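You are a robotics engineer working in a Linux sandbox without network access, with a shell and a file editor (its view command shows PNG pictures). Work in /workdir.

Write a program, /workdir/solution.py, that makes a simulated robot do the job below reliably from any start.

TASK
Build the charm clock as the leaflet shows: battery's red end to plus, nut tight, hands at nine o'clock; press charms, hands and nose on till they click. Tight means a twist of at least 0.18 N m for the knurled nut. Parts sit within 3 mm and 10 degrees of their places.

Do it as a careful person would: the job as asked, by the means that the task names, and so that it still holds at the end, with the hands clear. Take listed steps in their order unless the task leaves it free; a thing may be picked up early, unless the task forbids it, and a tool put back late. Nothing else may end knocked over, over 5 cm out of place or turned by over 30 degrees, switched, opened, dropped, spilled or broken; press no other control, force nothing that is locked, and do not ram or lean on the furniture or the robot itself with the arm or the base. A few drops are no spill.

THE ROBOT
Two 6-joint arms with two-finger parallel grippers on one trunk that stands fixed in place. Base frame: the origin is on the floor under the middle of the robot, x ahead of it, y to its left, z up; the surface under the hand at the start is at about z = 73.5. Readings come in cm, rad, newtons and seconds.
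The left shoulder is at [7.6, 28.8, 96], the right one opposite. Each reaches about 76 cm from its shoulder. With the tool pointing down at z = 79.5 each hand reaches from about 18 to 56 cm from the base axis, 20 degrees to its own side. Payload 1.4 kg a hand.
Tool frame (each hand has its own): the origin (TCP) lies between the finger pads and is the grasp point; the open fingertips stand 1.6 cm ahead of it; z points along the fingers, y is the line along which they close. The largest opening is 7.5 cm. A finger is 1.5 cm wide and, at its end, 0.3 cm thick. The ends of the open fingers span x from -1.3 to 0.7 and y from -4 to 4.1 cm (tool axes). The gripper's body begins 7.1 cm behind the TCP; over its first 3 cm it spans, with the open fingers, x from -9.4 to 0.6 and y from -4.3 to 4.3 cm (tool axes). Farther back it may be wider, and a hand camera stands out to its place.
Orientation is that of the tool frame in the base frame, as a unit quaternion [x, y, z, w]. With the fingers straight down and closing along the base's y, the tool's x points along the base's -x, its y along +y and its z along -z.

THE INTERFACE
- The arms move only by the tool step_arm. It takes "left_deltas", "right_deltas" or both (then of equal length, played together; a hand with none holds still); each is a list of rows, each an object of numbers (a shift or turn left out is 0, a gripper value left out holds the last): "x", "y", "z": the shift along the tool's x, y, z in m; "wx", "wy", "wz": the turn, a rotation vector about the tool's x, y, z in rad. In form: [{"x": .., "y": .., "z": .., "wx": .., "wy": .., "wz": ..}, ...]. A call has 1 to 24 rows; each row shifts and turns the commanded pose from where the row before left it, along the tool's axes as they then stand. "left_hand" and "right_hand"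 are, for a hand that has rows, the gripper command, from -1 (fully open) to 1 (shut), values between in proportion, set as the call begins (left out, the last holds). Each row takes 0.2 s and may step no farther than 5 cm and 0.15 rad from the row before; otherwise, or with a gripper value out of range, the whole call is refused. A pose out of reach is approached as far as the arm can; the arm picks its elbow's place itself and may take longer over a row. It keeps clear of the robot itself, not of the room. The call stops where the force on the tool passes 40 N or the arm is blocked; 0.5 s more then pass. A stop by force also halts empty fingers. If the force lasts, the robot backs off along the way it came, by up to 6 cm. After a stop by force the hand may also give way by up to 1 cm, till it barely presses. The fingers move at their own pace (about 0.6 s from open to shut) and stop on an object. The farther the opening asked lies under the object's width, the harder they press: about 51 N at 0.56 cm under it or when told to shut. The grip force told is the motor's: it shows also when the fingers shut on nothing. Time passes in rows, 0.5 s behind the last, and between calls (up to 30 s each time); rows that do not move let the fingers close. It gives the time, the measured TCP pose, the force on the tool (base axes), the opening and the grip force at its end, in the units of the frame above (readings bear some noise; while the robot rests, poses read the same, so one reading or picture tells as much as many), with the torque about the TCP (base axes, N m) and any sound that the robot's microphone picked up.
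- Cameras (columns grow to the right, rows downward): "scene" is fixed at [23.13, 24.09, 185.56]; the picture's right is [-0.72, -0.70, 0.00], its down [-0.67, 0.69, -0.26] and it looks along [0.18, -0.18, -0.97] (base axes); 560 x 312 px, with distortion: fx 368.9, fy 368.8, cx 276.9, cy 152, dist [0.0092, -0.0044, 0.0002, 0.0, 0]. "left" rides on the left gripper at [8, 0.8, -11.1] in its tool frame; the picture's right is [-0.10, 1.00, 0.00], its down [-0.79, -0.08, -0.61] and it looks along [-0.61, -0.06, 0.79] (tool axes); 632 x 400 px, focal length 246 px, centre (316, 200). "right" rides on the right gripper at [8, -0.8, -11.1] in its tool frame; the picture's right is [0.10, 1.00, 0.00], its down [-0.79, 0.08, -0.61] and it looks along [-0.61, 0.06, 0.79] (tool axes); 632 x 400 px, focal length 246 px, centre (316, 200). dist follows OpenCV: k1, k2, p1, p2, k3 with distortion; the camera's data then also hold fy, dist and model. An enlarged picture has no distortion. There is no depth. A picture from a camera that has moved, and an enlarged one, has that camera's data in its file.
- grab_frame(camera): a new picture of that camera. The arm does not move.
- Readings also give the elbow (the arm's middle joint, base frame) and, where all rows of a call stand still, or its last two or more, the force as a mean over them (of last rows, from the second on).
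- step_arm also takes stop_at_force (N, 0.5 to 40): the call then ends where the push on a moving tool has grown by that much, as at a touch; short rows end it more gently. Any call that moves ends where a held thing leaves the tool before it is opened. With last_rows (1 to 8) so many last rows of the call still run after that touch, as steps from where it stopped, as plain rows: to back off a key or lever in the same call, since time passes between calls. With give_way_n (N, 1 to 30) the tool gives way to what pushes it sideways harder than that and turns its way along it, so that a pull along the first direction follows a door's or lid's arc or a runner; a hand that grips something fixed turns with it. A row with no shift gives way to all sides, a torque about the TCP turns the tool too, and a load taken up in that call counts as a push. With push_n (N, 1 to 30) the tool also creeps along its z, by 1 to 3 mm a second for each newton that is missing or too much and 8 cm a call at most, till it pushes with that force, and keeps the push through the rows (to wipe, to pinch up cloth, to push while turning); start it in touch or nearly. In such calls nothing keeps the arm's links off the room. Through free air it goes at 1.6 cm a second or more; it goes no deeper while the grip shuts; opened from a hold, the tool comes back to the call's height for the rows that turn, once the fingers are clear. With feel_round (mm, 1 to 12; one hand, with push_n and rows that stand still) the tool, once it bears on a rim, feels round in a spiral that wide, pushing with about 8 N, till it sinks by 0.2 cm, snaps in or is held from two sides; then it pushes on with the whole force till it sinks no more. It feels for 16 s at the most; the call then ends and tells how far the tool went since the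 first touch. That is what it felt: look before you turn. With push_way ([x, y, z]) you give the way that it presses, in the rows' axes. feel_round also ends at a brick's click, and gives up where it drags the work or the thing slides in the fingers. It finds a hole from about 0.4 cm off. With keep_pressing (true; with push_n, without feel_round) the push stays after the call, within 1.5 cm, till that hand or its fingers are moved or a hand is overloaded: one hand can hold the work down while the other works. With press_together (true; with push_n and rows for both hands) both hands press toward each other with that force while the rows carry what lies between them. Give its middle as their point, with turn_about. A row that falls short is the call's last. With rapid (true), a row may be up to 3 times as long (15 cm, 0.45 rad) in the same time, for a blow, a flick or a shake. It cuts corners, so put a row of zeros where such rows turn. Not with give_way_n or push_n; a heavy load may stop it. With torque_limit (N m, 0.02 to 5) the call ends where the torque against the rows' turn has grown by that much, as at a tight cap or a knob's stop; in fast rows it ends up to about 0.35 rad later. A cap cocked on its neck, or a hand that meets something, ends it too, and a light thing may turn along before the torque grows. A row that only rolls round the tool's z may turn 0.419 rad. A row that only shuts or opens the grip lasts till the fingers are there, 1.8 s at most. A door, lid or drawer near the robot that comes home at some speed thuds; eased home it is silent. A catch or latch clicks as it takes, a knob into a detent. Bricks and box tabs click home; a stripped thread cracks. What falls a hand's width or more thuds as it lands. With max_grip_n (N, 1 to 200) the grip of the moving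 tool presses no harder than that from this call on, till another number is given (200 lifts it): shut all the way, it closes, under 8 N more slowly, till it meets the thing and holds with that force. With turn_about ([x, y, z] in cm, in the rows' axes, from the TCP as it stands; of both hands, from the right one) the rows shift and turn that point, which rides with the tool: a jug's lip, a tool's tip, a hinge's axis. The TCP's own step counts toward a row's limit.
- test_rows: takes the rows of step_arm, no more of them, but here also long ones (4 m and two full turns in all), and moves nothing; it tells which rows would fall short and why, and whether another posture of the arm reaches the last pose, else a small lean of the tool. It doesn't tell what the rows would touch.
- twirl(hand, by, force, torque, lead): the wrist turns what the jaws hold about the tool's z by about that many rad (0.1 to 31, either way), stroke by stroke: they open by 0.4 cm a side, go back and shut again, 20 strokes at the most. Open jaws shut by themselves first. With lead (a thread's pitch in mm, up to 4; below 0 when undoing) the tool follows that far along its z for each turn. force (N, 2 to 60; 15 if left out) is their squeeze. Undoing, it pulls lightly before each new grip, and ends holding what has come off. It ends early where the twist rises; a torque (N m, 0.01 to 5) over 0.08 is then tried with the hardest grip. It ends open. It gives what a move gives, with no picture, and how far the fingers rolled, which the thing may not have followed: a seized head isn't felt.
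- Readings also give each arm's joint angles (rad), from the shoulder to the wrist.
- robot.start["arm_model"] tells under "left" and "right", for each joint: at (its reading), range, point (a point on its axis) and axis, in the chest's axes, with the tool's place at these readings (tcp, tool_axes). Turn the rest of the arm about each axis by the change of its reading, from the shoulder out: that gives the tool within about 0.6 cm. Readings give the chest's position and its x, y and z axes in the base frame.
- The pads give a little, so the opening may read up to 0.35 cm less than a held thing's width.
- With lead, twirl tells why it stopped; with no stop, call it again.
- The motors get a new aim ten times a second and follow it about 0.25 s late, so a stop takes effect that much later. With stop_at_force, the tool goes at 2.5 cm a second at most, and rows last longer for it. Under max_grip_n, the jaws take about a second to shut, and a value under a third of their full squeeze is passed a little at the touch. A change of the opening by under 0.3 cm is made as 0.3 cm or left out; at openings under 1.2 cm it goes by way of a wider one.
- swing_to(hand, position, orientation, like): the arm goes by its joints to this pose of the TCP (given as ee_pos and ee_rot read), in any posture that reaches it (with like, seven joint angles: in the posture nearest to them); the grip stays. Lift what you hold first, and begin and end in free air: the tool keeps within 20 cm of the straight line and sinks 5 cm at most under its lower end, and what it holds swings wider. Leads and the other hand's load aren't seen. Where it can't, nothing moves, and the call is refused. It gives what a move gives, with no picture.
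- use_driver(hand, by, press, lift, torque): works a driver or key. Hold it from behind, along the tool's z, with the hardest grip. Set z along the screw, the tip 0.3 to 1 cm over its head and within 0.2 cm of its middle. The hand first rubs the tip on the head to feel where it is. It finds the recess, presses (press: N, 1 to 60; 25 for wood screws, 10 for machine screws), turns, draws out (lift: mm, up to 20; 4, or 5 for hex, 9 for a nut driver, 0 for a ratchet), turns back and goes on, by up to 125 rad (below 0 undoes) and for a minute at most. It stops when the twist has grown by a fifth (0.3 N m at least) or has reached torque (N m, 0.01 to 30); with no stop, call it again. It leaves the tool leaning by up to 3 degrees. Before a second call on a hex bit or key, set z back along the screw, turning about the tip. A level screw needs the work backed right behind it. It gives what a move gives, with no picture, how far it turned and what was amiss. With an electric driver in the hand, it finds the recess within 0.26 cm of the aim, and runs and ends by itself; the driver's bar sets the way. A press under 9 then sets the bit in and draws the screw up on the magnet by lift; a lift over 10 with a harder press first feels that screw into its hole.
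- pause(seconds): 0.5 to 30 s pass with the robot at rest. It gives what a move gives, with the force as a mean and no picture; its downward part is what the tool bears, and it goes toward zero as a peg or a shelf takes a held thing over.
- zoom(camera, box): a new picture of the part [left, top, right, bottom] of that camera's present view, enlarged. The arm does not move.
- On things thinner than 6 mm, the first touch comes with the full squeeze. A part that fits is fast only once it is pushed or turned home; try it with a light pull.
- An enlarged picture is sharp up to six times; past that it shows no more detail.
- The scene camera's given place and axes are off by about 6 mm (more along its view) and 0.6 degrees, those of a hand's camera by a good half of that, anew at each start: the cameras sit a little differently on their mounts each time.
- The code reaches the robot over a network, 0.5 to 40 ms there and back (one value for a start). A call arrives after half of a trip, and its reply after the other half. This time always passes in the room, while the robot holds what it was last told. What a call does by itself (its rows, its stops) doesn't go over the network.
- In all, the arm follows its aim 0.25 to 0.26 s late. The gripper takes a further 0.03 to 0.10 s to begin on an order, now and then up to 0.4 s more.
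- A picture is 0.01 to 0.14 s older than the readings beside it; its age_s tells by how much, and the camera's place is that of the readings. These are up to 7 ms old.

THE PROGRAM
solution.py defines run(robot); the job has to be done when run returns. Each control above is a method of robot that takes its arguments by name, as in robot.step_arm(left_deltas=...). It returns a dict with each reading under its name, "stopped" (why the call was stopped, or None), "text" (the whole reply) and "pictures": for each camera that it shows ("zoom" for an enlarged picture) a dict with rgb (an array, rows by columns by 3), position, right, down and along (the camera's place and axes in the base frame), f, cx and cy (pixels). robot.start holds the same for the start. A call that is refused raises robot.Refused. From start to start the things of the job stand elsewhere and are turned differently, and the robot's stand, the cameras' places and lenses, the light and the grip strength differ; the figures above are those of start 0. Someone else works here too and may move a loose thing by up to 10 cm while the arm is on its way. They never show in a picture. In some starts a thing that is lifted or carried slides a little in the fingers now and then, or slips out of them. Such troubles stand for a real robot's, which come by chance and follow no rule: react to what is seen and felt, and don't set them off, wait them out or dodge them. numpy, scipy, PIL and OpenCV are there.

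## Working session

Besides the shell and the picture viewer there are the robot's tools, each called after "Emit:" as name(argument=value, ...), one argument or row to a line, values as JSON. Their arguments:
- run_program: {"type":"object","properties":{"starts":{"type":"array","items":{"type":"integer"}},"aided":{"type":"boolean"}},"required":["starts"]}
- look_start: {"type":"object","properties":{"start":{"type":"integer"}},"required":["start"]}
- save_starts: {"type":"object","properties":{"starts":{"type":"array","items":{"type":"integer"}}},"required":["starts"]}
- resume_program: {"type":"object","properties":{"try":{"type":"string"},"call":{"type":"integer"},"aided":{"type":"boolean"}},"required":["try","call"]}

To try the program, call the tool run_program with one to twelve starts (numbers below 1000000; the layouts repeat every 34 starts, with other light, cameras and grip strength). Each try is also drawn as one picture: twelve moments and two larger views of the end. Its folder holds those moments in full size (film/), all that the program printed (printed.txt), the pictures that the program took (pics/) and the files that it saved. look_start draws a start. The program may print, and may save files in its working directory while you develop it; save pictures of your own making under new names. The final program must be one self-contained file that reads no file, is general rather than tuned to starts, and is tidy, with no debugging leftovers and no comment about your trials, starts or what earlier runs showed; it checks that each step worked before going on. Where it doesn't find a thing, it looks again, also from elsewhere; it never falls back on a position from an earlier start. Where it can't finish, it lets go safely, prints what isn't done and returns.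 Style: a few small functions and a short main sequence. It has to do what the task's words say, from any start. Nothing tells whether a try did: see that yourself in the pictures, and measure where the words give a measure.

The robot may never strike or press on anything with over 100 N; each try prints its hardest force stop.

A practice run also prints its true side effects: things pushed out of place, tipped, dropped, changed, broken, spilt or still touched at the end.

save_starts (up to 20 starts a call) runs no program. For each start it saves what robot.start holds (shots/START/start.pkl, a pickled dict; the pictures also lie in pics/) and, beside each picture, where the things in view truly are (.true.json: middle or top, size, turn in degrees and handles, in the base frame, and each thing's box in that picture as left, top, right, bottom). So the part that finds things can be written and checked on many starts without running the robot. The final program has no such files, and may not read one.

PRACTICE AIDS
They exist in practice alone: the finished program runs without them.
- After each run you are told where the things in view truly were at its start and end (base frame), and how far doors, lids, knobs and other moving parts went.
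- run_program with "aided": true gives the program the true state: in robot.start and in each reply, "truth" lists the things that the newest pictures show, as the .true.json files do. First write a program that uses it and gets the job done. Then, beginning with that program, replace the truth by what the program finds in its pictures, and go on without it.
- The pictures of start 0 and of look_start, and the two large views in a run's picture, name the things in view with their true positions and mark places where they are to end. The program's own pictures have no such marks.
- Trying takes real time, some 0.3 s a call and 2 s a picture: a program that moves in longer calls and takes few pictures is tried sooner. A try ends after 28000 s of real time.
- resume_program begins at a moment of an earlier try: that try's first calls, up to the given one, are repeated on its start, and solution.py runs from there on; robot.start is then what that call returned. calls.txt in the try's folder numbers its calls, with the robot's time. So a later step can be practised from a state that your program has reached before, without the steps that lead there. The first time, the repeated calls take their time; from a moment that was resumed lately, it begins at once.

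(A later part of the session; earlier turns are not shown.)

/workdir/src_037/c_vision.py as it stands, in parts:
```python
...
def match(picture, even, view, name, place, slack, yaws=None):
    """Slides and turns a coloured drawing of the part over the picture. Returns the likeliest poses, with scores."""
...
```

View /tmp/a.png

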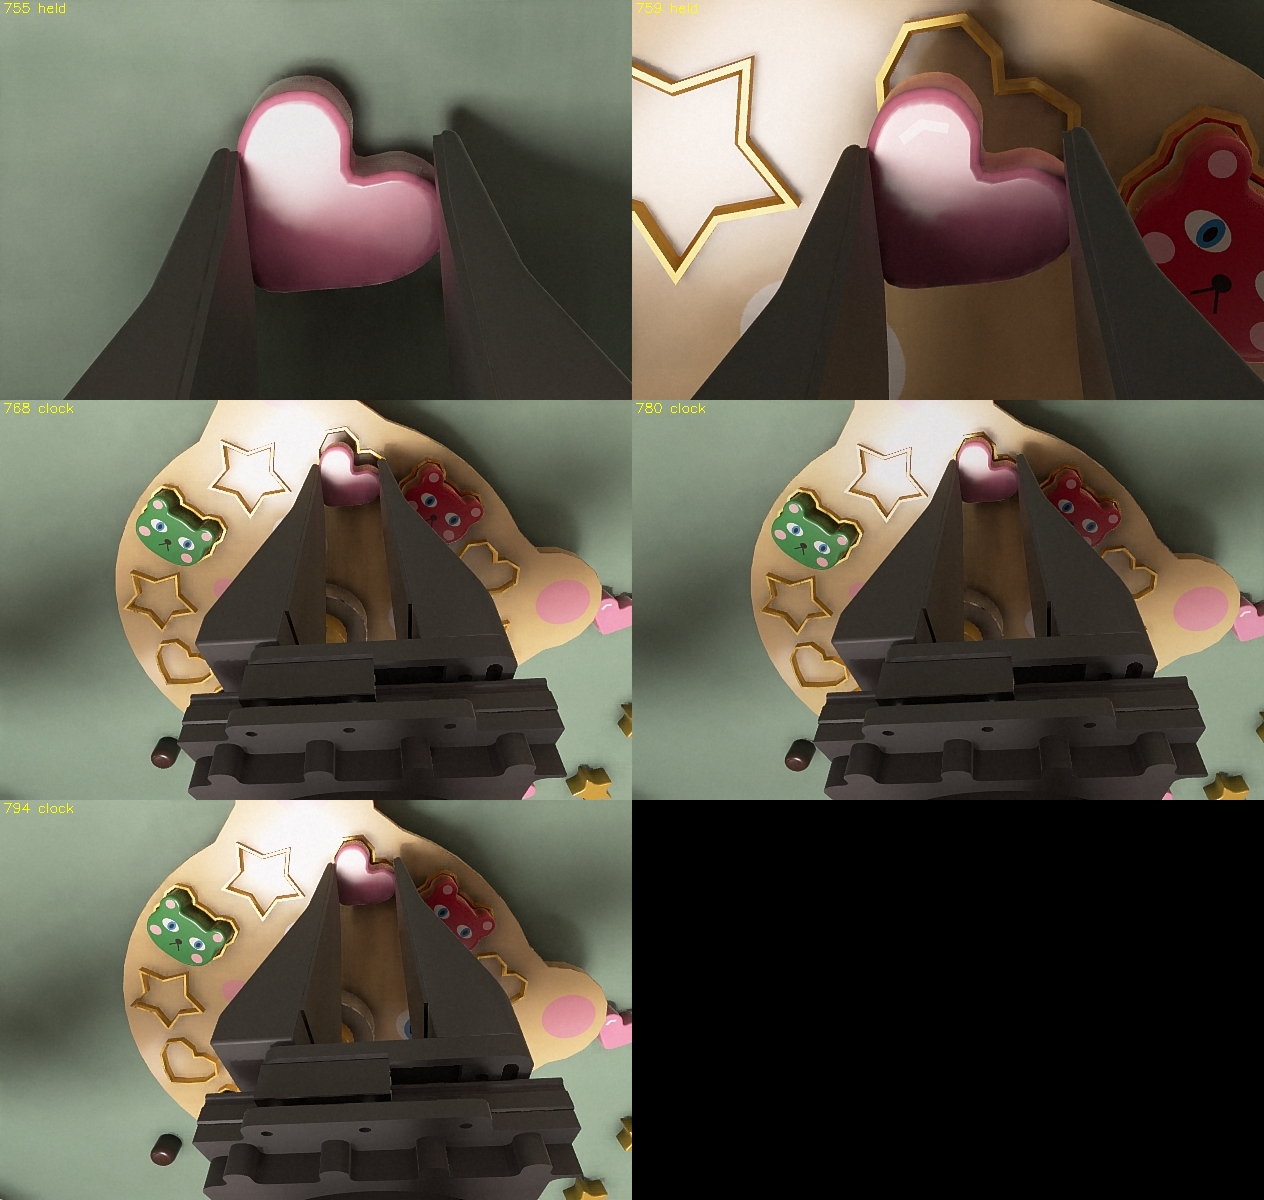

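```bash
cd /workdir; cat > dev/t.py <<'EOF'
import re,glob,numpy as np,collections
np.set_printoptions(precision=1,suppress=True,linewidth=170)
n=0; H=collections.Counter()
for f in sorted(glob.glob('/workdir/runs/03[2467]_start*/text.txt')):
    seq=[]; pitch=None
    def flush():
        global seq,n
        if seq:
            n+=1; H[len(seq)]+=1
            if len(seq)>3: print(f.split('/')[-2],seq[0][0],seq[0][1],'pitch',seq[0][3],'z',np.array([s[2][2] for s in seq]),'xy',np.array([np.hypot(*s[2][:2]) for s in seq]))
        seq=[]
    for l in open(f):
        m=re.search(r'route .* pitch (\S+)',l)
        if m: flush(); pitch=m[1]
        m=re.match(r'\[(\d+)\] +MISS (\S+ ?\S*) (left|right) aim \[.*?\] miss \[(.*?)\]',l)
        if m and re.search('bear|heart|star',m[2]): seq.append((m[1],m[2],np.array(m[4].split(),float),pitch))
    flush()
print(n,sorted(H.items()))
EOF
python dev/t.py | cut -c1-200
```

```text
032_start14 591 heart pitch 30.0 z [ 0.3 -0.3  1.7  1.4  1.   1.   0.7  0.8  1.1] xy [2.  3.  1.6 3.3 1.4 3.1 1.3 2.6 1.3]
032_start15 493 green bear pitch 12.0 z [5.4 5.4 5.4 5.5 5.3 5.4 5.2 5.1 5.1] xy [2.6 1.9 1.  1.4 2.6 1.2 1.9 0.3 2.8]
032_start15 730 red bear pitch 12.0 z [0.8 2.4 0.7 2.2 2.3 0.7 0.8 2.2 1.9] xy [0.7 4.  0.  2.4 3.  0.9 0.7 4.1 2.6]
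032_start16 843 star pitch 18.0 z [ 2.4  2.5  2.1  1.9  2.2 -0.5  2.   2.3 -0.7] xy [4.4 3.1 1.4 1.3 0.5 1.2 0.5 1.5 1.4]
032_start16 981 star pitch 0.0 z [ 3.7  2.4  2.   0.9  1.1 -1.7  1.3  1.6  1.4] xy [1.3 3.4 0.9 3.4 4.2 0.9 1.3 5.5 2. ]
032_start16 1105 star pitch 0.0 z [-0.7  1.3  0.9  0.8  0.9 -0.7 -0.8 -1.9  0.7] xy [0.5 2.1 0.6 1.5 2.2 1.6 0.9 1.6 2.8]
032_start16 1229 star pitch 0.0 z [ 2.5  2.7 -0.2  1.1  1.1  0.9  0.9  0.8  0.8] xy [2.5 1.2 0.5 3.5 2.4 2.9 2.8 1.4 0.4]
032_start16 1346 star pitch 0.0 z [ 0.6  0.3  3.   3.   2.9  1.9  0.1  1.6 -1.6] xy [0.5 0.5 2.4 2.  1.8 1.2 1.6 5.5 2.2]
032_start16 1472 star pitch 0.0 z [-0.1  2.2  1.9  1.6 -0.7  1.5  0.8  1.6 -1.5] xy [0.6 1.1 2.  2.6 0.7 1.3 0.7 3.1 2.1]
032_start17 602 green bear pitch 6.0 z [3.  2.9 3.  1.2] xy [6.3 3.9 3.3 0.3]
032_start17 854 heart pitch 0.0 z [4.3 4.4 4.3 2.6] xy [3.1 3.6 1.8 1.3]
032_start17 1126 star pitch 0.0 z [3.  2.6 2.5 2.7 0.7] xy [2.4 3.5 1.6 3.3 0.6]
032_start18 837 star pitch 0.0 z [4.1 3.7 3.2 1.4] xy [3.2 2.  2.5 0.7]
036_start14 632 heart pitch 30.0 z [2.8 2.8 2.5 2.7] xy [4.5 2.8 2.7 1.7]
036_start14 692 heart pitch 18.0 z [3.8 3.6 3.7 1.1] xy [5.2 3.5 2.6 0.5]
036_start17 755 heart pitch -18.0 z [5.4 5.4 5.1 5.  4.8 4.5 6.1 5.3 5.9] xy [4.2 1.4 1.1 1.  1.8 3.  2.9 2.8 2.5]
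037_start36 575 red bear pitch 18.0 z [2.3 2.3 2.2 2.2 2.2 2.3 0.5] xy [5.1 8.9 2.7 2.4 2.5 4.3 1. ]
037_start36 743 heart pitch 0.0 z [4.8 3.  4.8 4.9 3. ] xy [6.7 1.9 4.3 2.3 1.6]
037_start39 799 star pitch 18.0 z [ 0.7  0.8 -3.  -3.4 -3.5] xy [3.  0.3 1.7 2.7 1.2]
037_start42 445 green bear pitch 6.0 z [3.1 3.1 3.2 3.  2.9 1.2] xy [2.8 3.4 3.  4.7 2.8 0.3]
037_start51 768 heart pitch -18.0 z [4.9 4.6 4.9 5.4 5.2 5.5 4.4 5.1 4.3] xy [3.  1.1 0.9 0.5 2.  1.4 4.3 1.6 1.6]
037_start51 892 heart pitch -18.0 z [4.8 4.2 5.1 6.2 5.6 5.1] xy [3.7 2.4 0.8 2.8 1.8 2.1]
037_start52 587 heart pitch 24.0 z [3.3 3.2 3.3 1.2] xy [2.1 4.1 3.5 0.5]
414 [(1, 289), (2, 79), (3, 23), (4, 6), (5, 3), (6, 2), (7, 1), (9, 11)]
```

```bash
cd /workdir; ls; ls src dev; wc -l src/*; diff -r src src_037 && echo same
```

```text
__pycache__
dev
pics
runs
shots
solution.py
src
src_029
src_031
src_032
src_033pre
src_035
src_037
start0
dev:
basesets.pkl
bm0.py
bm1.py
bm2.py
bm3.py
bm4.py
bm5.py
bm6.py
bm7.py
bm8.py
bm9.py
cal.pkl
cmd2.py
cmdp.py
core0.py
dbg.py
dialsets.pkl
e1.py
e2.py
e3.py
e4.py
e5.py
ed.py
f1.py
final.sh
hem.py
k1.py
k2.py
kin0.py
kin1.py
lib.py
m0.py
mk.sh
mont.py
n1.py
n2.py
n3.py
n4.py
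n5.py
n6.py
n7.py
n8.py
n9.py
ns.py
nz.py
o1.py
o2.py
o3.py
o4.py
o5.py
o6.py
o7.py
o8.py
obs.pkl
obs.py
p3.py
p4.py
parse.py
parts.pkl
pfit.py
pfit2.py
q1.py
q10.py
q2.py
q2b.py
q3.py
q4.py
q5.py
q6.py
q7.py
q8.py
q9.py
r1.py
r10.py
r11.py
r12.py
r13.py
r14.py
r15.py
r16.py
r17.py
r18.py
r2.py
r3.py
r4.py
r5.py
r6.py
r7.py
r8.py
r9.py
rect.py
show.py
show2.py
st.py
sum.sh
t.py
t2.py
t3.py
t4.py
t5.py
t6.py
t7.py
t8.py
u1.py
u2.py
u3.py
u4.py
v1.py
x1.py
x10.py
x11.py
x12.py
x13.py
x14.py
x15.py
x16.py
x2.py
x3.py
x4.py
x5.py
x6.py
x7.py
x8.py
x9.py
y1.py

src:
a_geometry.py
b_models.py
c_vision.py
d_arm.py
e_calibrate.py
f_bench.py
g_plan.py
h_handle.py
i_fit.py
j_main.py
   79 src/a_geometry.py
  288 src/b_models.py
  264 src/c_vision.py
  248 src/d_arm.py
  106 src/e_calibrate.py
  235 src/f_bench.py
  103 src/g_plan.py
  189 src/h_handle.py
  165 src/i_fit.py
   53 src/j_main.py
 1730 total
same
```

```bash
cd /workdir; cat src/a_geometry.py src/b_models.py
```

```text
"""Builds the charm clock in the leaflet's order: battery, dial, nut, bears, hearts, stars, hands, nose.

Parts are found by matching solid models to the pictures. Each arm calibrates itself on the clock's base,
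and every fit is steered by the hand camera. Lengths are in cm, poses are 4 x 4 matrices in the base frame.
"""
from collections import namedtuple
from dataclasses import dataclass

import cv2
import numpy as np
from numpy.linalg import inv, norm
from scipy import ndimage
from scipy.optimize import least_squares
from scipy.spatial.transform import Rotation

TABLE = 73.5
BEAM_FRONT, BEAM_TOP, POST_RADIUS = 16.1, 86.8, 6.3


class Trouble(Exception):
    """A step did not work out."""


# ---------------------------------------------------------------- geometry

def turn(axis, angle):
    """Pose(s) that turn about the x, y or z axis (0, 1, 2)."""
    angle = np.asarray(angle, float)
    pose = np.tile(np.eye(4), angle.shape + (1, 1))
    i, j = (axis + 1) % 3, (axis + 2) % 3
    pose[..., i, i] = pose[..., j, j] = np.cos(angle)
    pose[..., j, i], pose[..., i, j] = np.sin(angle), -np.sin(angle)
    return pose


def shift(x=0.0, y=0.0, z=0.0):
    pose = np.eye(4)
    pose[:3, 3] = x, y, z
    return pose


def flat(x, y, z, yaw):
    return shift(x, y, z) @ turn(2, yaw)


def twist(six):
    """The pose for a shift and a rotation vector."""
    pose = shift(*six[:3])
    pose[:3, :3] = Rotation.from_rotvec(six[3:]).as_matrix()
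    return pose


def untwist(pose):
    return np.concatenate([pose[..., :3, 3], Rotation.from_matrix(pose[..., :3, :3]).as_rotvec()], -1)


def carry(pose, points):
    """Points moved by one pose, or by each of many."""
    if pose.ndim == 2:
        return np.asarray(points) @ pose[:3, :3].T + pose[:3, 3]
    return np.asarray(points) @ pose[..., :3, :3].swapaxes(-1, -2) + pose[..., None, :3, 3]


def yaw_of(pose):
    return np.arctan2(pose[1, 0] - pose[0, 1], pose[0, 0] + pose[1, 1])


def lean_of(pose):
    return np.arccos(np.clip(pose[2, 2], -1, 1))


def wrap(angle, period=2 * np.pi):
    return (angle + period / 2) % period - period / 2


def apart(a, b):
    return norm(a[:2, 3] - b[:2, 3])


# ---------------------------------------------------------------- solid models
# A model is a list of layers, painted in order. A layer is a union of convex point clouds of one colour.

Layer = namedtuple('Layer', 'colour pieces traced', defaults=[True])

MAT, WOOD, TAN, BLACK = (150, 175, 150), (206, 174, 119), (248, 220, 155), (59, 58, 54)
GOLD, WHITE, ROSE, IRIS = (192, 157, 66), (258, 260, 234), (278, 196, 198), (100, 160, 212)
RED, GREEN, BLUE, YELLOW, PINK = (215, 45, 65), (80, 152, 85), (56, 128, 207), (245, 215, 70), (240, 165, 192)
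BASE_TOP, DIAL_SEAT, DIAL_FACE, MUZZLE_TOP, RIM_HEIGHT = 1.14, 3.06, 0.6, 1.69, 0.28
SHAFT = ((0.394, 5.56), (0.304, 6.35), (0.217, 7.35), (0.141, 8.22))
BATTERY_Y, RING = -5.58, 8.3
# Sections through a finger: tool z, least and greatest x, thickness.
FINGER = np.array([[1.6, -0.39, 0.49, 0.24], [1.48, -0.75, 0.615, 0.275], [-1.15, -2.67, 0.615, 0.75], [-5.2, -5.45, 0.615, 2.44]])


def oval(a, b=None, x=0.0, y=0.0, power=1.0, count=32):
    angle = np.arange(count) * 2 * np.pi / count
    unit = np.c_[np.cos(angle), np.sin(angle)]
    return np.sign(unit) * abs(unit) ** power * [a, b or a] + [x, y]


def prism(outline, *heights):
    return np.vstack([np.c_[outline, np.full(len(outline), z)] for z in heights])


def block(x0, x1, y0, y1, *heights):
    return prism([[x0, y0], [x1, y0], [x1, y1], [x0, y1]], *heights)


def lathe(*profile, x=0.0, y=0.0, count=32):
    return np.vstack([prism(oval(r, r, x, y, count=count), z) for r, z in profile])


def bevelled(outline, low, high, bevel):
    outline = np.asarray(outline, float)
    along = np.roll(outline, -1, 0) - np.roll(outline, 1, 0)
    outward = along[:, ::-1] * [1, -1] / norm(along, axis=1, keepdims=True) * bevel
    return np.vstack([prism(outline - (1 - np.cos(a)) * outward, low + bevel * (1 - np.sin(a)), high - bevel * (1 - np.sin(a)))
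                      for a in np.radians([0, 25, 50, 90])])


def mirrored(half):
    return np.vstack([half, np.multiply(half[::-1], [-1, 1])])


def pair(piece):
    return [piece, piece * [-1, 1, 1]]


def moved(model, pose):
    return [layer._replace(pieces=[carry(pose, piece) for piece in layer.pieces]) for layer in model]


def points_of(model):
    return np.vstack([piece for layer in model for piece in layer.pieces])


def shaft_model(low):
    lows = [low] + [top for _, top in SHAFT]
    colours = ((163, 140, 66), (150, 148, 128), (163, 140, 66), (137, 135, 110))
    return [Layer(colour, [lathe((r, max(z, low)), (r, top))])
            for colour, z, (r, top) in zip(colours, lows, SHAFT) if top > low]


def base_model():
    top, y = BASE_TOP, BATTERY_Y
    corners = np.vstack([oval(0.3, 0.3, i, j, count=12) for i in (-2.49, 2.49) for j in (-2.49, 2.49)])
    black = [bevelled(cv2.convexHull(corners.astype(np.float32))[:, 0], top, DIAL_SEAT, 0.29)]
    black += pair(lathe((0.78, top), (0.78, DIAL_SEAT), x=3.6, y=3.0))
    black += pair(lathe((0.48, top), (0.48, 3.78), (0.29, 3.97), x=3.6, y=3.0))
    black += pair(block(2.63, 2.91, y - 1.06, y + 1.06, top, 2.0))
    for side in (-1, 1):
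        black += pair(block(1.32, 2.91, y + side * 0.78, y + side * 1.06, top, 2.0))
    posts = [lathe((0.6, top), (0.6, DIAL_SEAT), x=i, y=j) for i in (-5.9, 5.9) for j in (-5.9, 5.9)]
    minus, plus = pair(block(-4.21, -3.36, y - 0.09, y + 0.09, top))
    return [Layer(WOOD, [lathe((9.37, 0), (9.37, top), count=96)]),
            Layer((191, 80, 62), [plus, block(3.69, 3.88, y - 0.42, y + 0.42, top)]), Layer(BLACK, [minus]),
            Layer(WOOD, posts, False), Layer(BLACK, black)] + shaft_model(DIAL_SEAT)


def dial_model():
    face, disc = DIAL_FACE, oval(10.56, count=120)
    brow = pair(prism([[0, 0], [10.2, 2.8], [9.9, 5.6], [5.7, 9.7], [4.0, 9.8]], 0, face))
    ears = pair(prism(oval(2.6, 2.6, 8.05, 8.05), 0, face))
    return [Layer(TAN, [prism(np.vstack([disc[55:], disc[:6]]), 0, face), prism(disc[23:38], 0, face)]),
            Layer(TAN, brow + ears + [prism(np.vstack([disc[23:38] * 0.99, [[-8, 0], [8, 0]]]), face)], False),
            Layer(ROSE, pair(prism(oval(1.3, 1.3, 8.49, 8.49), face)) + pair(prism(oval(1.11, 0.81, 4.4, -1.6), face))),
            Layer(WHITE, pair(prism(oval(1.41, 1.11, 3.6, 3.0), face))),
            Layer(IRIS, pair(prism(oval(0.85, 0.85, 3.6, 3.0), face))),
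            Layer(BLACK, pair(prism(oval(0.56, 0.56, 3.6, 3.0), face)), False),
            Layer(WHITE, [lathe((2.28, face), (2.28, MUZZLE_TOP), count=64)]),
            Layer(BLACK, [lathe((0.43, MUZZLE_TOP))])]


def bear_model(colour):
    head = mirrored([[0.02, -1.22], [0.42, -1.21], [0.84, -1.12], [1.2, -0.94], [1.46, -0.69], [1.57, -0.39],
                     [1.615, -0.08], [1.56, 0.21], [1.46, 0.52], [1.23, 0.79], [0.87, 0.98], [0.42, 1.04], [0.02, 1.07]])
    top = 1.11
    body = [bevelled(head, 0, top, 0.125)] + pair(bevelled(oval(0.46, 0.52, 1.153, 0.868, count=24), 0, top, 0.125))
    spots = pair(prism(oval(0.217, 0.217, 1.197, 1.012), top)) + pair(prism(oval(0.28, 0.237, 1.062, -0.46), top))
    return [Layer(colour, body), Layer((245, 215, 220), spots),
            Layer(WHITE, pair(prism(oval(0.386, 0.266, 0.686, 0.175), top))),
            Layer(IRIS, pair(prism(oval(0.17, 0.25, 0.686, 0.175), top)), False)]


def heart_model():
    half = [[-0.03, -1.27], [0.09, -1.26], [0.31, -1.12], [0.64, -0.78], [0.96, -0.47], [1.19, -0.2], [1.32, 0.04],
            [1.4, 0.325], [1.38, 0.64], [1.21, 0.91], [0.95, 1.1], [0.625, 1.105], [0.355, 0.98], [0.145, 0.83],
            [0.045, 0.6], [-0.4, -0.1], [-0.3, -0.9]]
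    return [Layer(PINK, pair(bevelled(half, 0, 1.11, 0.125)))]


def star_model():
    flanks = [[0.45, 0], [0.405, 0.8], [0.126, 1.38], [0.044, 1.472], [0.01, 1.502]], [[0.5, 0], [0.589, 0.6], [0.317, 0.95]]
    rays = [bevelled(mirrored(flank), 0, 1.085, 0.1) for flank in flanks]
    return [Layer(GOLD, [carry(turn(2, k * 2 * np.pi / 5), ray) for k in range(5) for ray in rays])]


def hand_model(colour, length, half_width, hole):
    blade = mirrored([[half_width, 0.3], [half_width, length - 0.77], [0.001, length]])
    return [Layer(colour, [prism(blade, 0.035, 0.18), lathe((0.742, 0), (0.742, 0.8))]),
            Layer(tuple(np.multiply(colour, 0.4)), [lathe((hole, 0.8))], False)]


def nose_model():
    angle = np.radians(np.arange(0, 91, 15))
    return [Layer((75, 48, 42), [lathe((0.89, 0), *zip(0.42 + 0.47 * np.cos(angle), 0.94 + 0.4 * np.sin(angle)))])]


def battery_model():
    cell = [Layer(GREEN, [lathe((0.69, -2.45), (0.69, 1.33))]), Layer((175, 60, 52), [lathe((0.69, 1.33), (0.69, 2.45))])]
    return moved(cell, shift(z=0.7) @ turn(1, np.pi / 2))


def finger_model(opening):
    """The fingers and the gripper's body in the tool frame."""
    def slab(*levels):
        return np.vstack([block(x0, x1, opening / 2, opening / 2 + thick, z) for z, x0, x1, thick in levels])
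    tip, root = slab(*FINGER[:3]), slab(*FINGER[2:])
    return [Layer(BLACK, [tip, tip * [1, -1, 1], root, root * [1, -1, 1]]),
            Layer(BLACK, [block(-9.4, 1.0, -6.5, 6.5, -6.6, -11)], False)]


# A grip: the heading across the jaws and its middle in the part's frame, the width there, the fingertips' height,
# and a cost (from 3 up it only serves to fetch the part).
Grip = namedtuple('Grip', 'heading x y width tip cost')
# A kind of part. Charms have a least height for the fingertips, which must stay above the rims on the dial.
# A fallen part is a kind of its own, with its stance and the kind that it becomes when it is tipped forward.
Kind = namedtuple('Kind', 'model symmetry grips least_tip stance tips_to', defaults=[-1.0, np.eye(4), None])


def both_ways(*grips):
    return [grip._replace(heading=np.radians(grip.heading + half)) for grip in grips for half in (0, 180)]


def any_way(width, tip, cost, y=0.0):
    return both_ways(*[Grip(heading, 0, y, width, tip, cost) for heading in range(0, 180, 15)])


BEAR_GRIPS = both_ways(Grip(90, 0, 0.1, 3.17, 0.6, 0), Grip(0, 0, -0.1, 2.4, 0.6, 0.5)) + any_way(3.3, 0.3, 4)
HEART_GRIPS = both_ways(Grip(135, 0.28, 0.04, 2.4, 0.6, 0), Grip(45, -0.28, 0.04, 2.4, 0.6, 0),
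                        Grip(90, 0, 0.4, 2.8, 0.6, 0.7)) + any_way(2.7, 0.3, 4, 0.1)
STAR_GRIPS = both_ways(*[Grip(90 + a, -0.46 * np.sin(np.radians(a)), 0.46 * np.cos(np.radians(a)), 2.85, 0.6, 0)
                         for a in range(0, 360, 72)])
HAND_GRIPS = both_ways(*[Grip(90 + a, 0, 0, 1.48, 0.25, abs(a) / 30) for a in (-20, -10, 0, 10, 20)]) + any_way(1.48, 0.28, 3)
BATTERY_GRIPS = both_ways(Grip(0, 0, 0, 1.38, 0.3, 0), Grip(90, 0, 0, 4.9, 0.3, 3),
                          *[Grip(a, 0, 0, 2.0, 0.3, 3 + abs(a) / 20) for a in (-45, -30, -15, 15, 30, 45)])
KINDS = {
    'base': Kind(base_model(), 1, []),
    'dial': Kind(dial_model(), 1, any_way(4.56, 0.9, 0)),
    'battery': Kind(battery_model(), 1, BATTERY_GRIPS),
    'nut': Kind([Layer(GOLD, [lathe((1.255, 0), (1.255, 0.9), count=48)]), Layer((70, 55, 25), [lathe((0.425, 0.9))])],
                24, any_way(2.5, 0.3, 0)),
    'green bear': Kind(bear_model(GREEN), 1, BEAR_GRIPS, 0.43),
    'blue bear': Kind(bear_model(BLUE), 1, BEAR_GRIPS, 0.43),
    'yellow bear': Kind(bear_model(YELLOW), 1, BEAR_GRIPS, 0.43),
    'red bear': Kind(bear_model(RED), 1, BEAR_GRIPS, 0.43),
    'heart': Kind(heart_model(), 1, HEART_GRIPS, 0.43),
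    'star': Kind(star_model(), 5, STAR_GRIPS, 0.43),
    'hour hand': Kind(hand_model((54, 53, 50), 4.19, 0.395, 0.31), 1, HAND_GRIPS),
    'minute hand': Kind(hand_model((66, 118, 195), 6.15, 0.274, 0.23), 1, HAND_GRIPS),
    'nose': Kind(nose_model(), 24, any_way(1.74, 0.35, 0)),
}
SMALL_PARTS = list(KINDS)[2:]


def fallen_kind(part, rotation, heading, symmetry, tips_to):
    """The kind for a part that lies turned by this rotation, and is to be tipped toward that heading."""
    body = KINDS[part].model[:1]
    stance = rotation @ shift(z=-points_of(body)[:, 2].max() / 2)
    points = carry(stance, points_of(body))
    low, high = points.min(0), points.max(0)
    (x, y, _), (width, depth, _) = (low + high) / 2, high - low
    grips = [Grip(np.radians(heading), x, min(high[1] - 0.9, 0), width, 0.4, 0)]
    grips += both_ways(Grip(90, x, 0, width, 0.4, 3), Grip(0, x, y, depth, 0.4, 3))
    stance = shift(z=-low[2]) @ stance
    return Kind(moved(body, stance), symmetry, grips, stance=stance, tips_to=tips_to)


def fallen_kinds(part, *sides):
    """The ways in which a dropped part may lie: on its edge with one of these sides (degrees round it) down, or face down."""
    kinds = {f'{part}, on side {side}': fallen_kind(part, turn(0, np.pi / 2) @ turn(2, np.radians(-90 - side)), 90,
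                                                   2 if side % 180 == 90 and part != 'nose' else 1, part) for side in sides}
    if part != 'nut':
        kinds[f'{part}, face down'] = fallen_kind(part, turn(1, np.pi), sides[0], KINDS[part].symmetry, next(iter(kinds)))
    return kinds


for fallen in [('nut', 90), ('nose', 90), ('star', 270), ('heart', 90, 225, 315),
               *[(name, 90, 270, 0, 180) for name in SMALL_PARTS if 'bear' in name]]:
    KINDS.update(fallen_kinds(*fallen))


def part_of(name):
    return name.split(',')[0]


@dataclass(eq=False)
class Thing:
    """A thing, with the share of its outline and the likeness of its colours where it was seen."""
    name: str
    pose: np.ndarray
    share: float = 0.0
    likeness: float = 0.0

    @property
    def part(self):
        return part_of(self.name)

    @property
    def fallen(self):
        return self.name != self.part

    @property
    def score(self):
        return self.share + self.likeness - 0.1 * self.fallen

    @property
    def model(self):
        return KINDS[self.name].model

    @property
    def layers(self):
        return moved(self.model, self.pose)

    @property
    def middle(self):
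        points = points_of(self.model)
        return carry(self.pose, (points.min(0) + points.max(0)) / 2)

    @property
    def radius(self):
        return norm(points_of(self.model)[:, :2], axis=1).max()

    def overlaps(self, other):
        return norm((self.middle - other.middle)[:2]) < 2.2

    def turns(self):
        """The poses in which it looks the same as now."""
        symmetry = KINDS[self.name].symmetry
        return self.pose @ turn(2, np.arange(symmetry) * 2 * np.pi / symmetry)


# ---------------------------------------------------------------- the leaflet

# A step: the part, its place on the base, how far above that it may first touch and where it rests unpressed,
# whether it has to click, and from how far aside it still finds its way in.
Step = namedtuple('Step', 'name place entry rest clicks slack', defaults=[0.8])


def charm(name, hour):
    angle = hour * np.pi / 6
    return Step(name, shift(RING * np.sin(angle), RING * np.cos(angle), DIAL_SEAT + DIAL_FACE), RIM_HEIGHT, 0, True, 0.19)


def on_shaft(name, height, rest, clicks, yaw=0.0):
    return Step(name, flat(0, 0, height, yaw), SHAFT[-1][1] - height, rest, clicks)


STEPS = [Step('battery', shift(0, BATTERY_Y, BASE_TOP), 0.9, 0.45, True),
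         on_shaft('dial', DIAL_SEAT, 0, False), on_shaft('nut', DIAL_SEAT + MUZZLE_TOP, 0.45, False),
         charm('green bear', 9), charm('blue bear', 6), charm('yellow bear', 3), charm('red bear', 12),
         *[charm('heart', hour) for hour in (11, 1, 5, 7)], *[charm('star', hour) for hour in (10, 2, 4, 8)],
         on_shaft('hour hand', 5.9, 0, True, np.pi / 2), on_shaft('minute hand', 6.8, 0, True),
         on_shaft('nose', 7.7, 0, True)]
FINISHED = [layer for step in STEPS for layer in Thing(step.name, step.place).layers]
```

```bash
cd /workdir; cat src/c_vision.py
```

```text
# ---------------------------------------------------------------- vision

LYING, LEANING = (0.3, 0.3, 0.4, 0.01, 0.01, 0.15), (0.5, 0.5, 0.8, 0.15, 0.15, 0.15)


def tone(rgb):
    """Colour as logarithms, with brightness counting little, so that light and shade matter less."""
    rgb = np.asarray(rgb, np.float32)
    logs = np.log(np.maximum(rgb, 0.2 * rgb.max(-1, keepdims=True)) + 6)
    return logs - 0.7 * logs.mean(-1, keepdims=True)


def shaded(colour, beside):
    """The colour of a side face, which is darker and mirrors what lies beside it."""
    beside = np.asarray(beside, float)
    return np.asarray(colour) * 0.5 * (beside / beside.mean(-1, keepdims=True)) ** 0.8


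def glaring(colour, share=0.4):
    return (1 - share) * np.asarray(colour) + share * np.array(WHITE)


class Picture:
    """A picture, with the layers that stand in front of whatever is looked for."""

    def __init__(self, rgb, focal, centre, camera, screens=()):
        self.rgb, self.focal, self.centre, self.camera = rgb, focal, np.asarray(centre, float), camera
        self.screens = list(screens)
        self.size = np.array(rgb.shape[1::-1])
        self.smooth = cv2.GaussianBlur(rgb.astype(np.float32), (0, 0), 0.7)
        self.tone = tone(self.smooth)

    def project(self, points):
        local = (np.asarray(points) - self.camera[:3, 3]) @ self.camera[:3, :3]
        return self.centre + self.focal * local[..., :2] / np.maximum(local[..., 2:], 0.3)

    def on_plane(self, pixels, z):
        rays = np.insert((pixels - self.centre) / self.focal, 2, 1, axis=-1) @ self.camera[:3, :3].T
        return self.camera[:3, 3] + rays * (z - self.camera[2, 3]) / np.minimum(rays[..., 2:], -1e-3)

    def scale(self, point):
        """Pixels for a centimetre at this point."""
        return self.focal / max((point - self.camera[:3, 3]) @ self.camera[:3, 2], 0.3)

    def paint(self, layers):
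        """A map of the layer on top at each pixel, and the outlines of the traced pieces."""
        labels, outlines = np.full(self.size[::-1], -1, np.int16), []
        for index, layer in enumerate(layers):
            for piece in layer.pieces:
                pixels = self.project(piece)
                if (pixels.max(0) > 0).all() and (pixels.min(0) < self.size).all():
                    hull = cv2.convexHull(pixels.astype(np.float32), returnPoints=False)[:, 0]
                    cv2.fillConvexPoly(labels, np.round((pixels[hull] - 0.5) * 16).astype(np.int32), index, shift=4)
                    if layer.traced:
                        outlines.append((index, piece[hull], pixels[hull]))
        return labels, outlines


def camera_pose(data):
    pose = shift(*data['position'])
    pose[:3, :3] = Rotation.from_matrix(np.c_[data['right'], data['down'], data['along']]).as_matrix()
    return pose


def outline_samples(picture, layers, own):
    """Points on the visible outlines of the layers in the range own, with normals and the colours on both sides."""
    labels, outlines = picture.paint(layers)
    rows = [np.zeros((0, 6))]
    for index, corners, pixels in outlines:
        if index in own:
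            sides = np.roll(pixels, -1, 0) - pixels
            lengths = norm(sides, axis=1) + 1e-9
            ends = np.cumsum(lengths)
            marks = np.arange(2, ends[-1], 4)
            i = np.searchsorted(ends, marks)
            share = ((ends[i] - marks) / lengths[i])[:, None]
            rows.append(np.c_[corners[i] * share + np.roll(corners, -1, 0)[i] * (1 - share),
                              sides[i, ::-1] * [1, -1] / lengths[i, None], np.full(len(i), index)])
    rows = np.vstack(rows)
    pixels = picture.project(rows[:, :3])
    inside = ((pixels > 4) & (pixels < picture.size - 4)).all(1)
    rows, pixels = rows[inside], pixels[inside]
    inner, outer = (labels[tuple((pixels + step * rows[:, 3:5]).astype(int).T[::-1])] for step in (-1.3, 1.6))
    colours = np.array([layer.colour for layer in layers] + [MAT], float)
    seen = (inner == rows[:, 5]) & (outer < inner) & (colours[inner] != colours[outer]).any(1)
    return rows[seen, :3], rows[seen, 3:5], colours[inner[seen]], colours[outer[seen]]


def find_edges(picture, pixels, normals, inner, outer, reach):
    """Along each normal: where the colour changes from inner to outer, and how well it does."""
    steps = np.arange(-reach - 2, reach + 2.01, 0.5)
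    path = pixels[:, None] + steps[:, None] * normals[:, None] - 0.5
    across = normals[:, None, ::-1] * [-1.2, 1.2]

    def sample(image):
        return sum(cv2.remap(image, (path + k * across).astype(np.float32), None, cv2.INTER_LINEAR,
                             borderMode=cv2.BORDER_REPLICATE) for k in (-1, 0, 1)) / 3

    tones, scores = sample(picture.tone), []
    change = tones[:, :-8] - tones[:, 8:]
    for colour in (inner, shaded(inner, outer), glaring(inner)):
        wanted = (tone(colour) - tone(outer))[:, None]
        size = norm(wanted, axis=2) + 1e-6
        along = (change * wanted).sum(2) / size
        aside = np.sqrt(np.maximum((change ** 2).sum(2) - along ** 2, 0))
        scores.append((np.minimum(along, 1.2 * size + 0.2 * along) - 0.7 * aside) / size)
    score = np.max(scores, 0)
    row, best = np.arange(len(pixels)), np.argmax(score * (1 - 0.3 * (steps[4:-4] / reach) ** 2), 1)
    ramp = sample(picture.smooth)[row[:, None], best[:, None] + np.arange(9)]
    span = (ramp[:, 0] - ramp[:, 8])[:, None]
    share = np.clip(((ramp - ramp[:, 8:]) * span).sum(2) / ((span ** 2).sum(2) + 1e-6), -0.2, 1.2)
    offset = steps[best] + 0.5 * (share.sum(1) - 0.5)
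    return pixels + offset[:, None] * normals, np.clip((score[row, best] - 0.15) / 0.3, 0, 1)


def refine(picture, model, prior, spread, reach=0.3, behind=(), before=None, start=None):
    """Fits a model's outlines to the picture. Returns its pose and the share of the outline that was found."""
    behind, before = list(behind), picture.screens if before is None else list(before)
    own = range(len(behind), len(behind) + len(model))
    stiffness = 1 / np.square(spread)
    six = np.zeros(6) if start is None else untwist(inv(prior) @ start)
    widest = np.clip(reach * picture.scale(prior[:3, 3]), 4, 40)
    for pixel_reach in np.geomspace(widest, 3, int(2 + widest ** 0.5)).round():
        pose = prior @ twist(six)
        points, normals, inner, outer = outline_samples(picture, behind + moved(model, pose) + before, own)
        if len(points) < 12:
            return pose, 0.0
        edges, trust = find_edges(picture, picture.project(points), normals, inner, outer, pixel_reach)
        points = carry(inv(pose), points)

        def misfit(values):
            return ((picture.project(carry(prior @ twist(values), points)) - edges) * normals).sum(1)

        for tolerance in np.maximum(0.6, pixel_reach / 3 * 0.75 ** np.arange(4)):
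            error = misfit(six)
            slope = np.stack([(misfit(six + 1e-4 * unit) - error) / 1e-4 for unit in np.eye(6)], 1)
            weight = trust / (1 + (error / tolerance) ** 2) ** 2 / (3 * tolerance) ** 2
            six = six - np.linalg.solve(slope.T @ (slope * weight[:, None]) + np.diag(stiffness),
                                        slope.T @ (weight * error) + stiffness * six)
    return prior @ twist(six), float(np.mean(trust * (abs(misfit(six)) < 1.5)))


def against_mat(picture):
    """The picture with the mat's light and shade evened out, a mask of the bare mat, and one of the open view."""
    grid = np.dstack(np.meshgrid(*(np.arange(n) + 0.5 for n in picture.size)))
    places = picture.on_plane(grid, TABLE)
    screened = (picture.paint(picture.screens)[0] >= 0).astype(np.uint8)
    view = (cv2.dilate(screened, np.ones((5, 5), np.uint8)) == 0) & (places[..., 0] > BEAM_FRONT - 1)
    hue = picture.tone - picture.tone.mean(2, keepdims=True)
    mat_hue = tone(MAT) - tone(MAT).mean()
    mat = view & (norm(hue - mat_hue, axis=2) < 0.2) & (hue[..., 1] - hue[..., 0] > 0) & (hue[..., 1] > 0.03)
    mat &= (abs(places[..., 0] - 48) < 34) & (abs(places[..., 1]) < 65)
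    if mat.sum() < 500:
        return picture.smooth, mat, view
    local = np.median(picture.smooth[mat], axis=0) * np.ones_like(picture.smooth)
    scale = picture.scale(np.median(places[mat], axis=0))
    for blur in (8, 3, 1.5):
        even = picture.smooth / local * MAT
        if blur < 8:
            mat = view & (norm(tone(even) - tone(MAT), axis=2) < 0.15)
        small = cv2.resize(np.dstack([picture.smooth, np.ones(mat.shape)]) * mat[..., None], None, fx=0.125, fy=0.125,
                           interpolation=cv2.INTER_AREA)
        sums = cv2.resize(cv2.GaussianBlur(small, (0, 0), blur * scale / 8), tuple(map(int, picture.size)))
        local = (sums[..., :3] + 0.02 * local) / (sums[..., 3:] + 0.02)
    even = (picture.smooth / local * MAT).astype(np.float32)
    return even, view & (norm(tone(even) - tone(MAT), axis=2) < 0.17), view


def erased(picture, even, layers):
    """The evened picture with bare mat wherever it shows what these layers lead one to expect."""
    labels, tones, result = picture.paint(layers)[0], tone(even), even.copy()
    for index in np.unique(labels[labels >= 0]):
        near = cv2.dilate((labels == index).astype(np.uint8), np.ones((7, 7), np.uint8)) > 0
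        near[near] = unlike(tones[near], layers[index].colour) < 0.3
        result[near] = MAT
    return result


def match(picture, even, view, name, place, slack, yaws=None):
    """Slides and turns a coloured drawing of the part over the picture. Returns the likeliest poses, with scores."""
    model, symmetry = KINDS[name].model, KINDS[name].symmetry
    points = points_of(model)
    middle = (points.min(0) + points.max(0)) / 2
    radius = norm(points - middle, axis=1).max()
    place = np.r_[place[:2], place[2] + middle[2]]
    pixels = picture.project(place + prism(oval(radius), -middle[2], middle[2]))
    zoom = min(1.0, (34 + 3 * radius) / np.ptp(pixels, axis=0).max())
    pad = int(slack * picture.scale(place) * zoom) + 1
    corner, size = pixels.min(0) - 4 / zoom, np.ceil(np.ptp(pixels, axis=0) * zoom).astype(int) + 9
    warp = np.c_[np.eye(2) * zoom, pad - (corner - 0.5) * zoom - 0.5]
    patch, valid = (cv2.warpAffine(cv2.GaussianBlur(image, (0, 0), 0.3 / zoom), warp, tuple(map(int, size + 2 * pad)))
                    for image in (even, view.astype(np.float32)))
    tones = tone(patch)
    from_mat = norm(tones - tone(MAT), axis=2)
    gains = []
    for layer in model:
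        off = unlike(tones, layer.colour)
        gains.append(((from_mat - off) / (from_mat + off + 0.05) * (valid > 0.9)).astype(np.float32))
    clutter = (np.clip(from_mat / 0.2 - 0.6, 0, 1) * (valid > 0.9)).astype(np.float32)
    canvas = Picture(np.zeros((*size[::-1], 3)), picture.focal * zoom, (picture.centre - corner) * zoom, picture.camera)
    found = []
    for yaw in np.radians(np.arange(0, 360 / symmetry, 15 if symmetry > 5 else 10)) if yaws is None else yaws:
        pose = flat(*place, yaw) @ shift(*-middle)
        labels = canvas.paint(moved(model, pose))[0]
        body = (labels >= 0).astype(np.float32)
        fringe = cv2.dilate(body, np.ones((7, 7), np.uint8)) - cv2.dilate(body, np.ones((3, 3), np.uint8))
        total = sum(cv2.matchTemplate(gain, (labels == index).astype(np.float32), cv2.TM_CCORR) for index, gain in enumerate(gains))
        _, score, _, at = cv2.minMaxLoc((total - 0.5 * cv2.matchTemplate(clutter, fringe, cv2.TM_CCORR)) / (body.sum() + 1))
        moved_to = picture.on_plane(picture.project(place) + (np.array(at) - pad) / zoom, place[2])
        found.append(Thing(name, shift(*(moved_to - place)) @ pose, likeness=score))
    scores = np.array([thing.score for thing in found])
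    peaks = (scores >= ndimage.maximum_filter1d(scores, 5, mode='wrap')) & (scores > scores.max() - 0.1)
    return [found[index] for index in np.argsort(-scores) if peaks[index]][:4]


def unlike(tones, colour):
    """How far tones are from a colour in light, in shade, overexposed or in glare."""
    looks = [colour, shaded(colour, MAT), np.multiply(colour, 0.6), np.minimum(glaring(colour, 0.25), [190, 205, 195]),
             *(glaring(colour, share) for share in (0.12, 0.25, 0.4, 0.65, 1))]
    return (norm(tones[..., None, :] - tone(looks), axis=-1) + [0, 0.03, 0.03, 0.06, 0.02, 0.04, 0.05, 0.09, 0.12]).min(-1)


def blobs(picture, even, mat, view):
    """Patches that stand out from the mat: the place on the table, the area in cm2 and the tones of each."""
    solid = cv2.morphologyEx((view & ~mat).astype(np.uint8), cv2.MORPH_OPEN, np.ones((2, 2), np.uint8))
    count, labels, stats, centres = cv2.connectedComponentsWithStats(solid)
    for index in range(1, count):
        place = picture.on_plane(centres[index] + 0.5, TABLE + 0.5) - [0, 0, 0.5]
        if stats[index, 4] > 25 and 12 < place[0] < 82 and abs(place[1]) < 68:
            yield place, stats[index, 4] / picture.scale(place) ** 2, tone(even[labels == index])


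def identify(picture, even, view, name, place, slack, spread, reach, yaws=None, behind=()):
    """The best fit of a kind of thing near a place."""
    best = Thing(name, shift(*place))
    for guess in match(picture, even, view, name, place, slack, yaws):
        nearby = yaw_of(guess.pose) + np.radians([-5, 0, 5])
        guess = match(picture, even, view, name, np.r_[guess.middle[:2], place[2]], 0.3 * slack + 0.2, nearby)[0]
        if guess.likeness > 0.05:
            fit = Thing(name, *refine(picture, guess.model, guess.pose, spread, reach, behind), guess.likeness)
            best = max(best, fit, key=lambda thing: thing.score)
    return best


def in_view(picture, view, thing):
    """Whether a thing lies inside the picture and is not much hidden."""
    pixels = picture.project(points_of(thing.layers))
    return ndimage.map_coordinates(view.astype(float), pixels.T[::-1], order=0).mean() > 0.75


def spot(picture, names):
    """The small parts that lie on the mat in this picture."""
    even, mat, view = against_mat(picture)
    found = []
    for place, area, tones in blobs(picture, even, mat, view):
        if 1.0 < area < 30:
            fits = [identify(picture, even, view, name, place, 0.8 if area < 12 else 2.5, LYING, 0.2)
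                    for name in names if np.mean(unlike(tones, KINDS[name].model[0].colour) < 0.3) > 0.25]
            for thing in sorted(fits, key=lambda fit: -fit.score):
                if thing.share > 0.5 and thing.score > 0.8 and in_view(picture, view, thing) and not any(map(thing.overlaps, found)):
                    found.append(thing)
    return found
```

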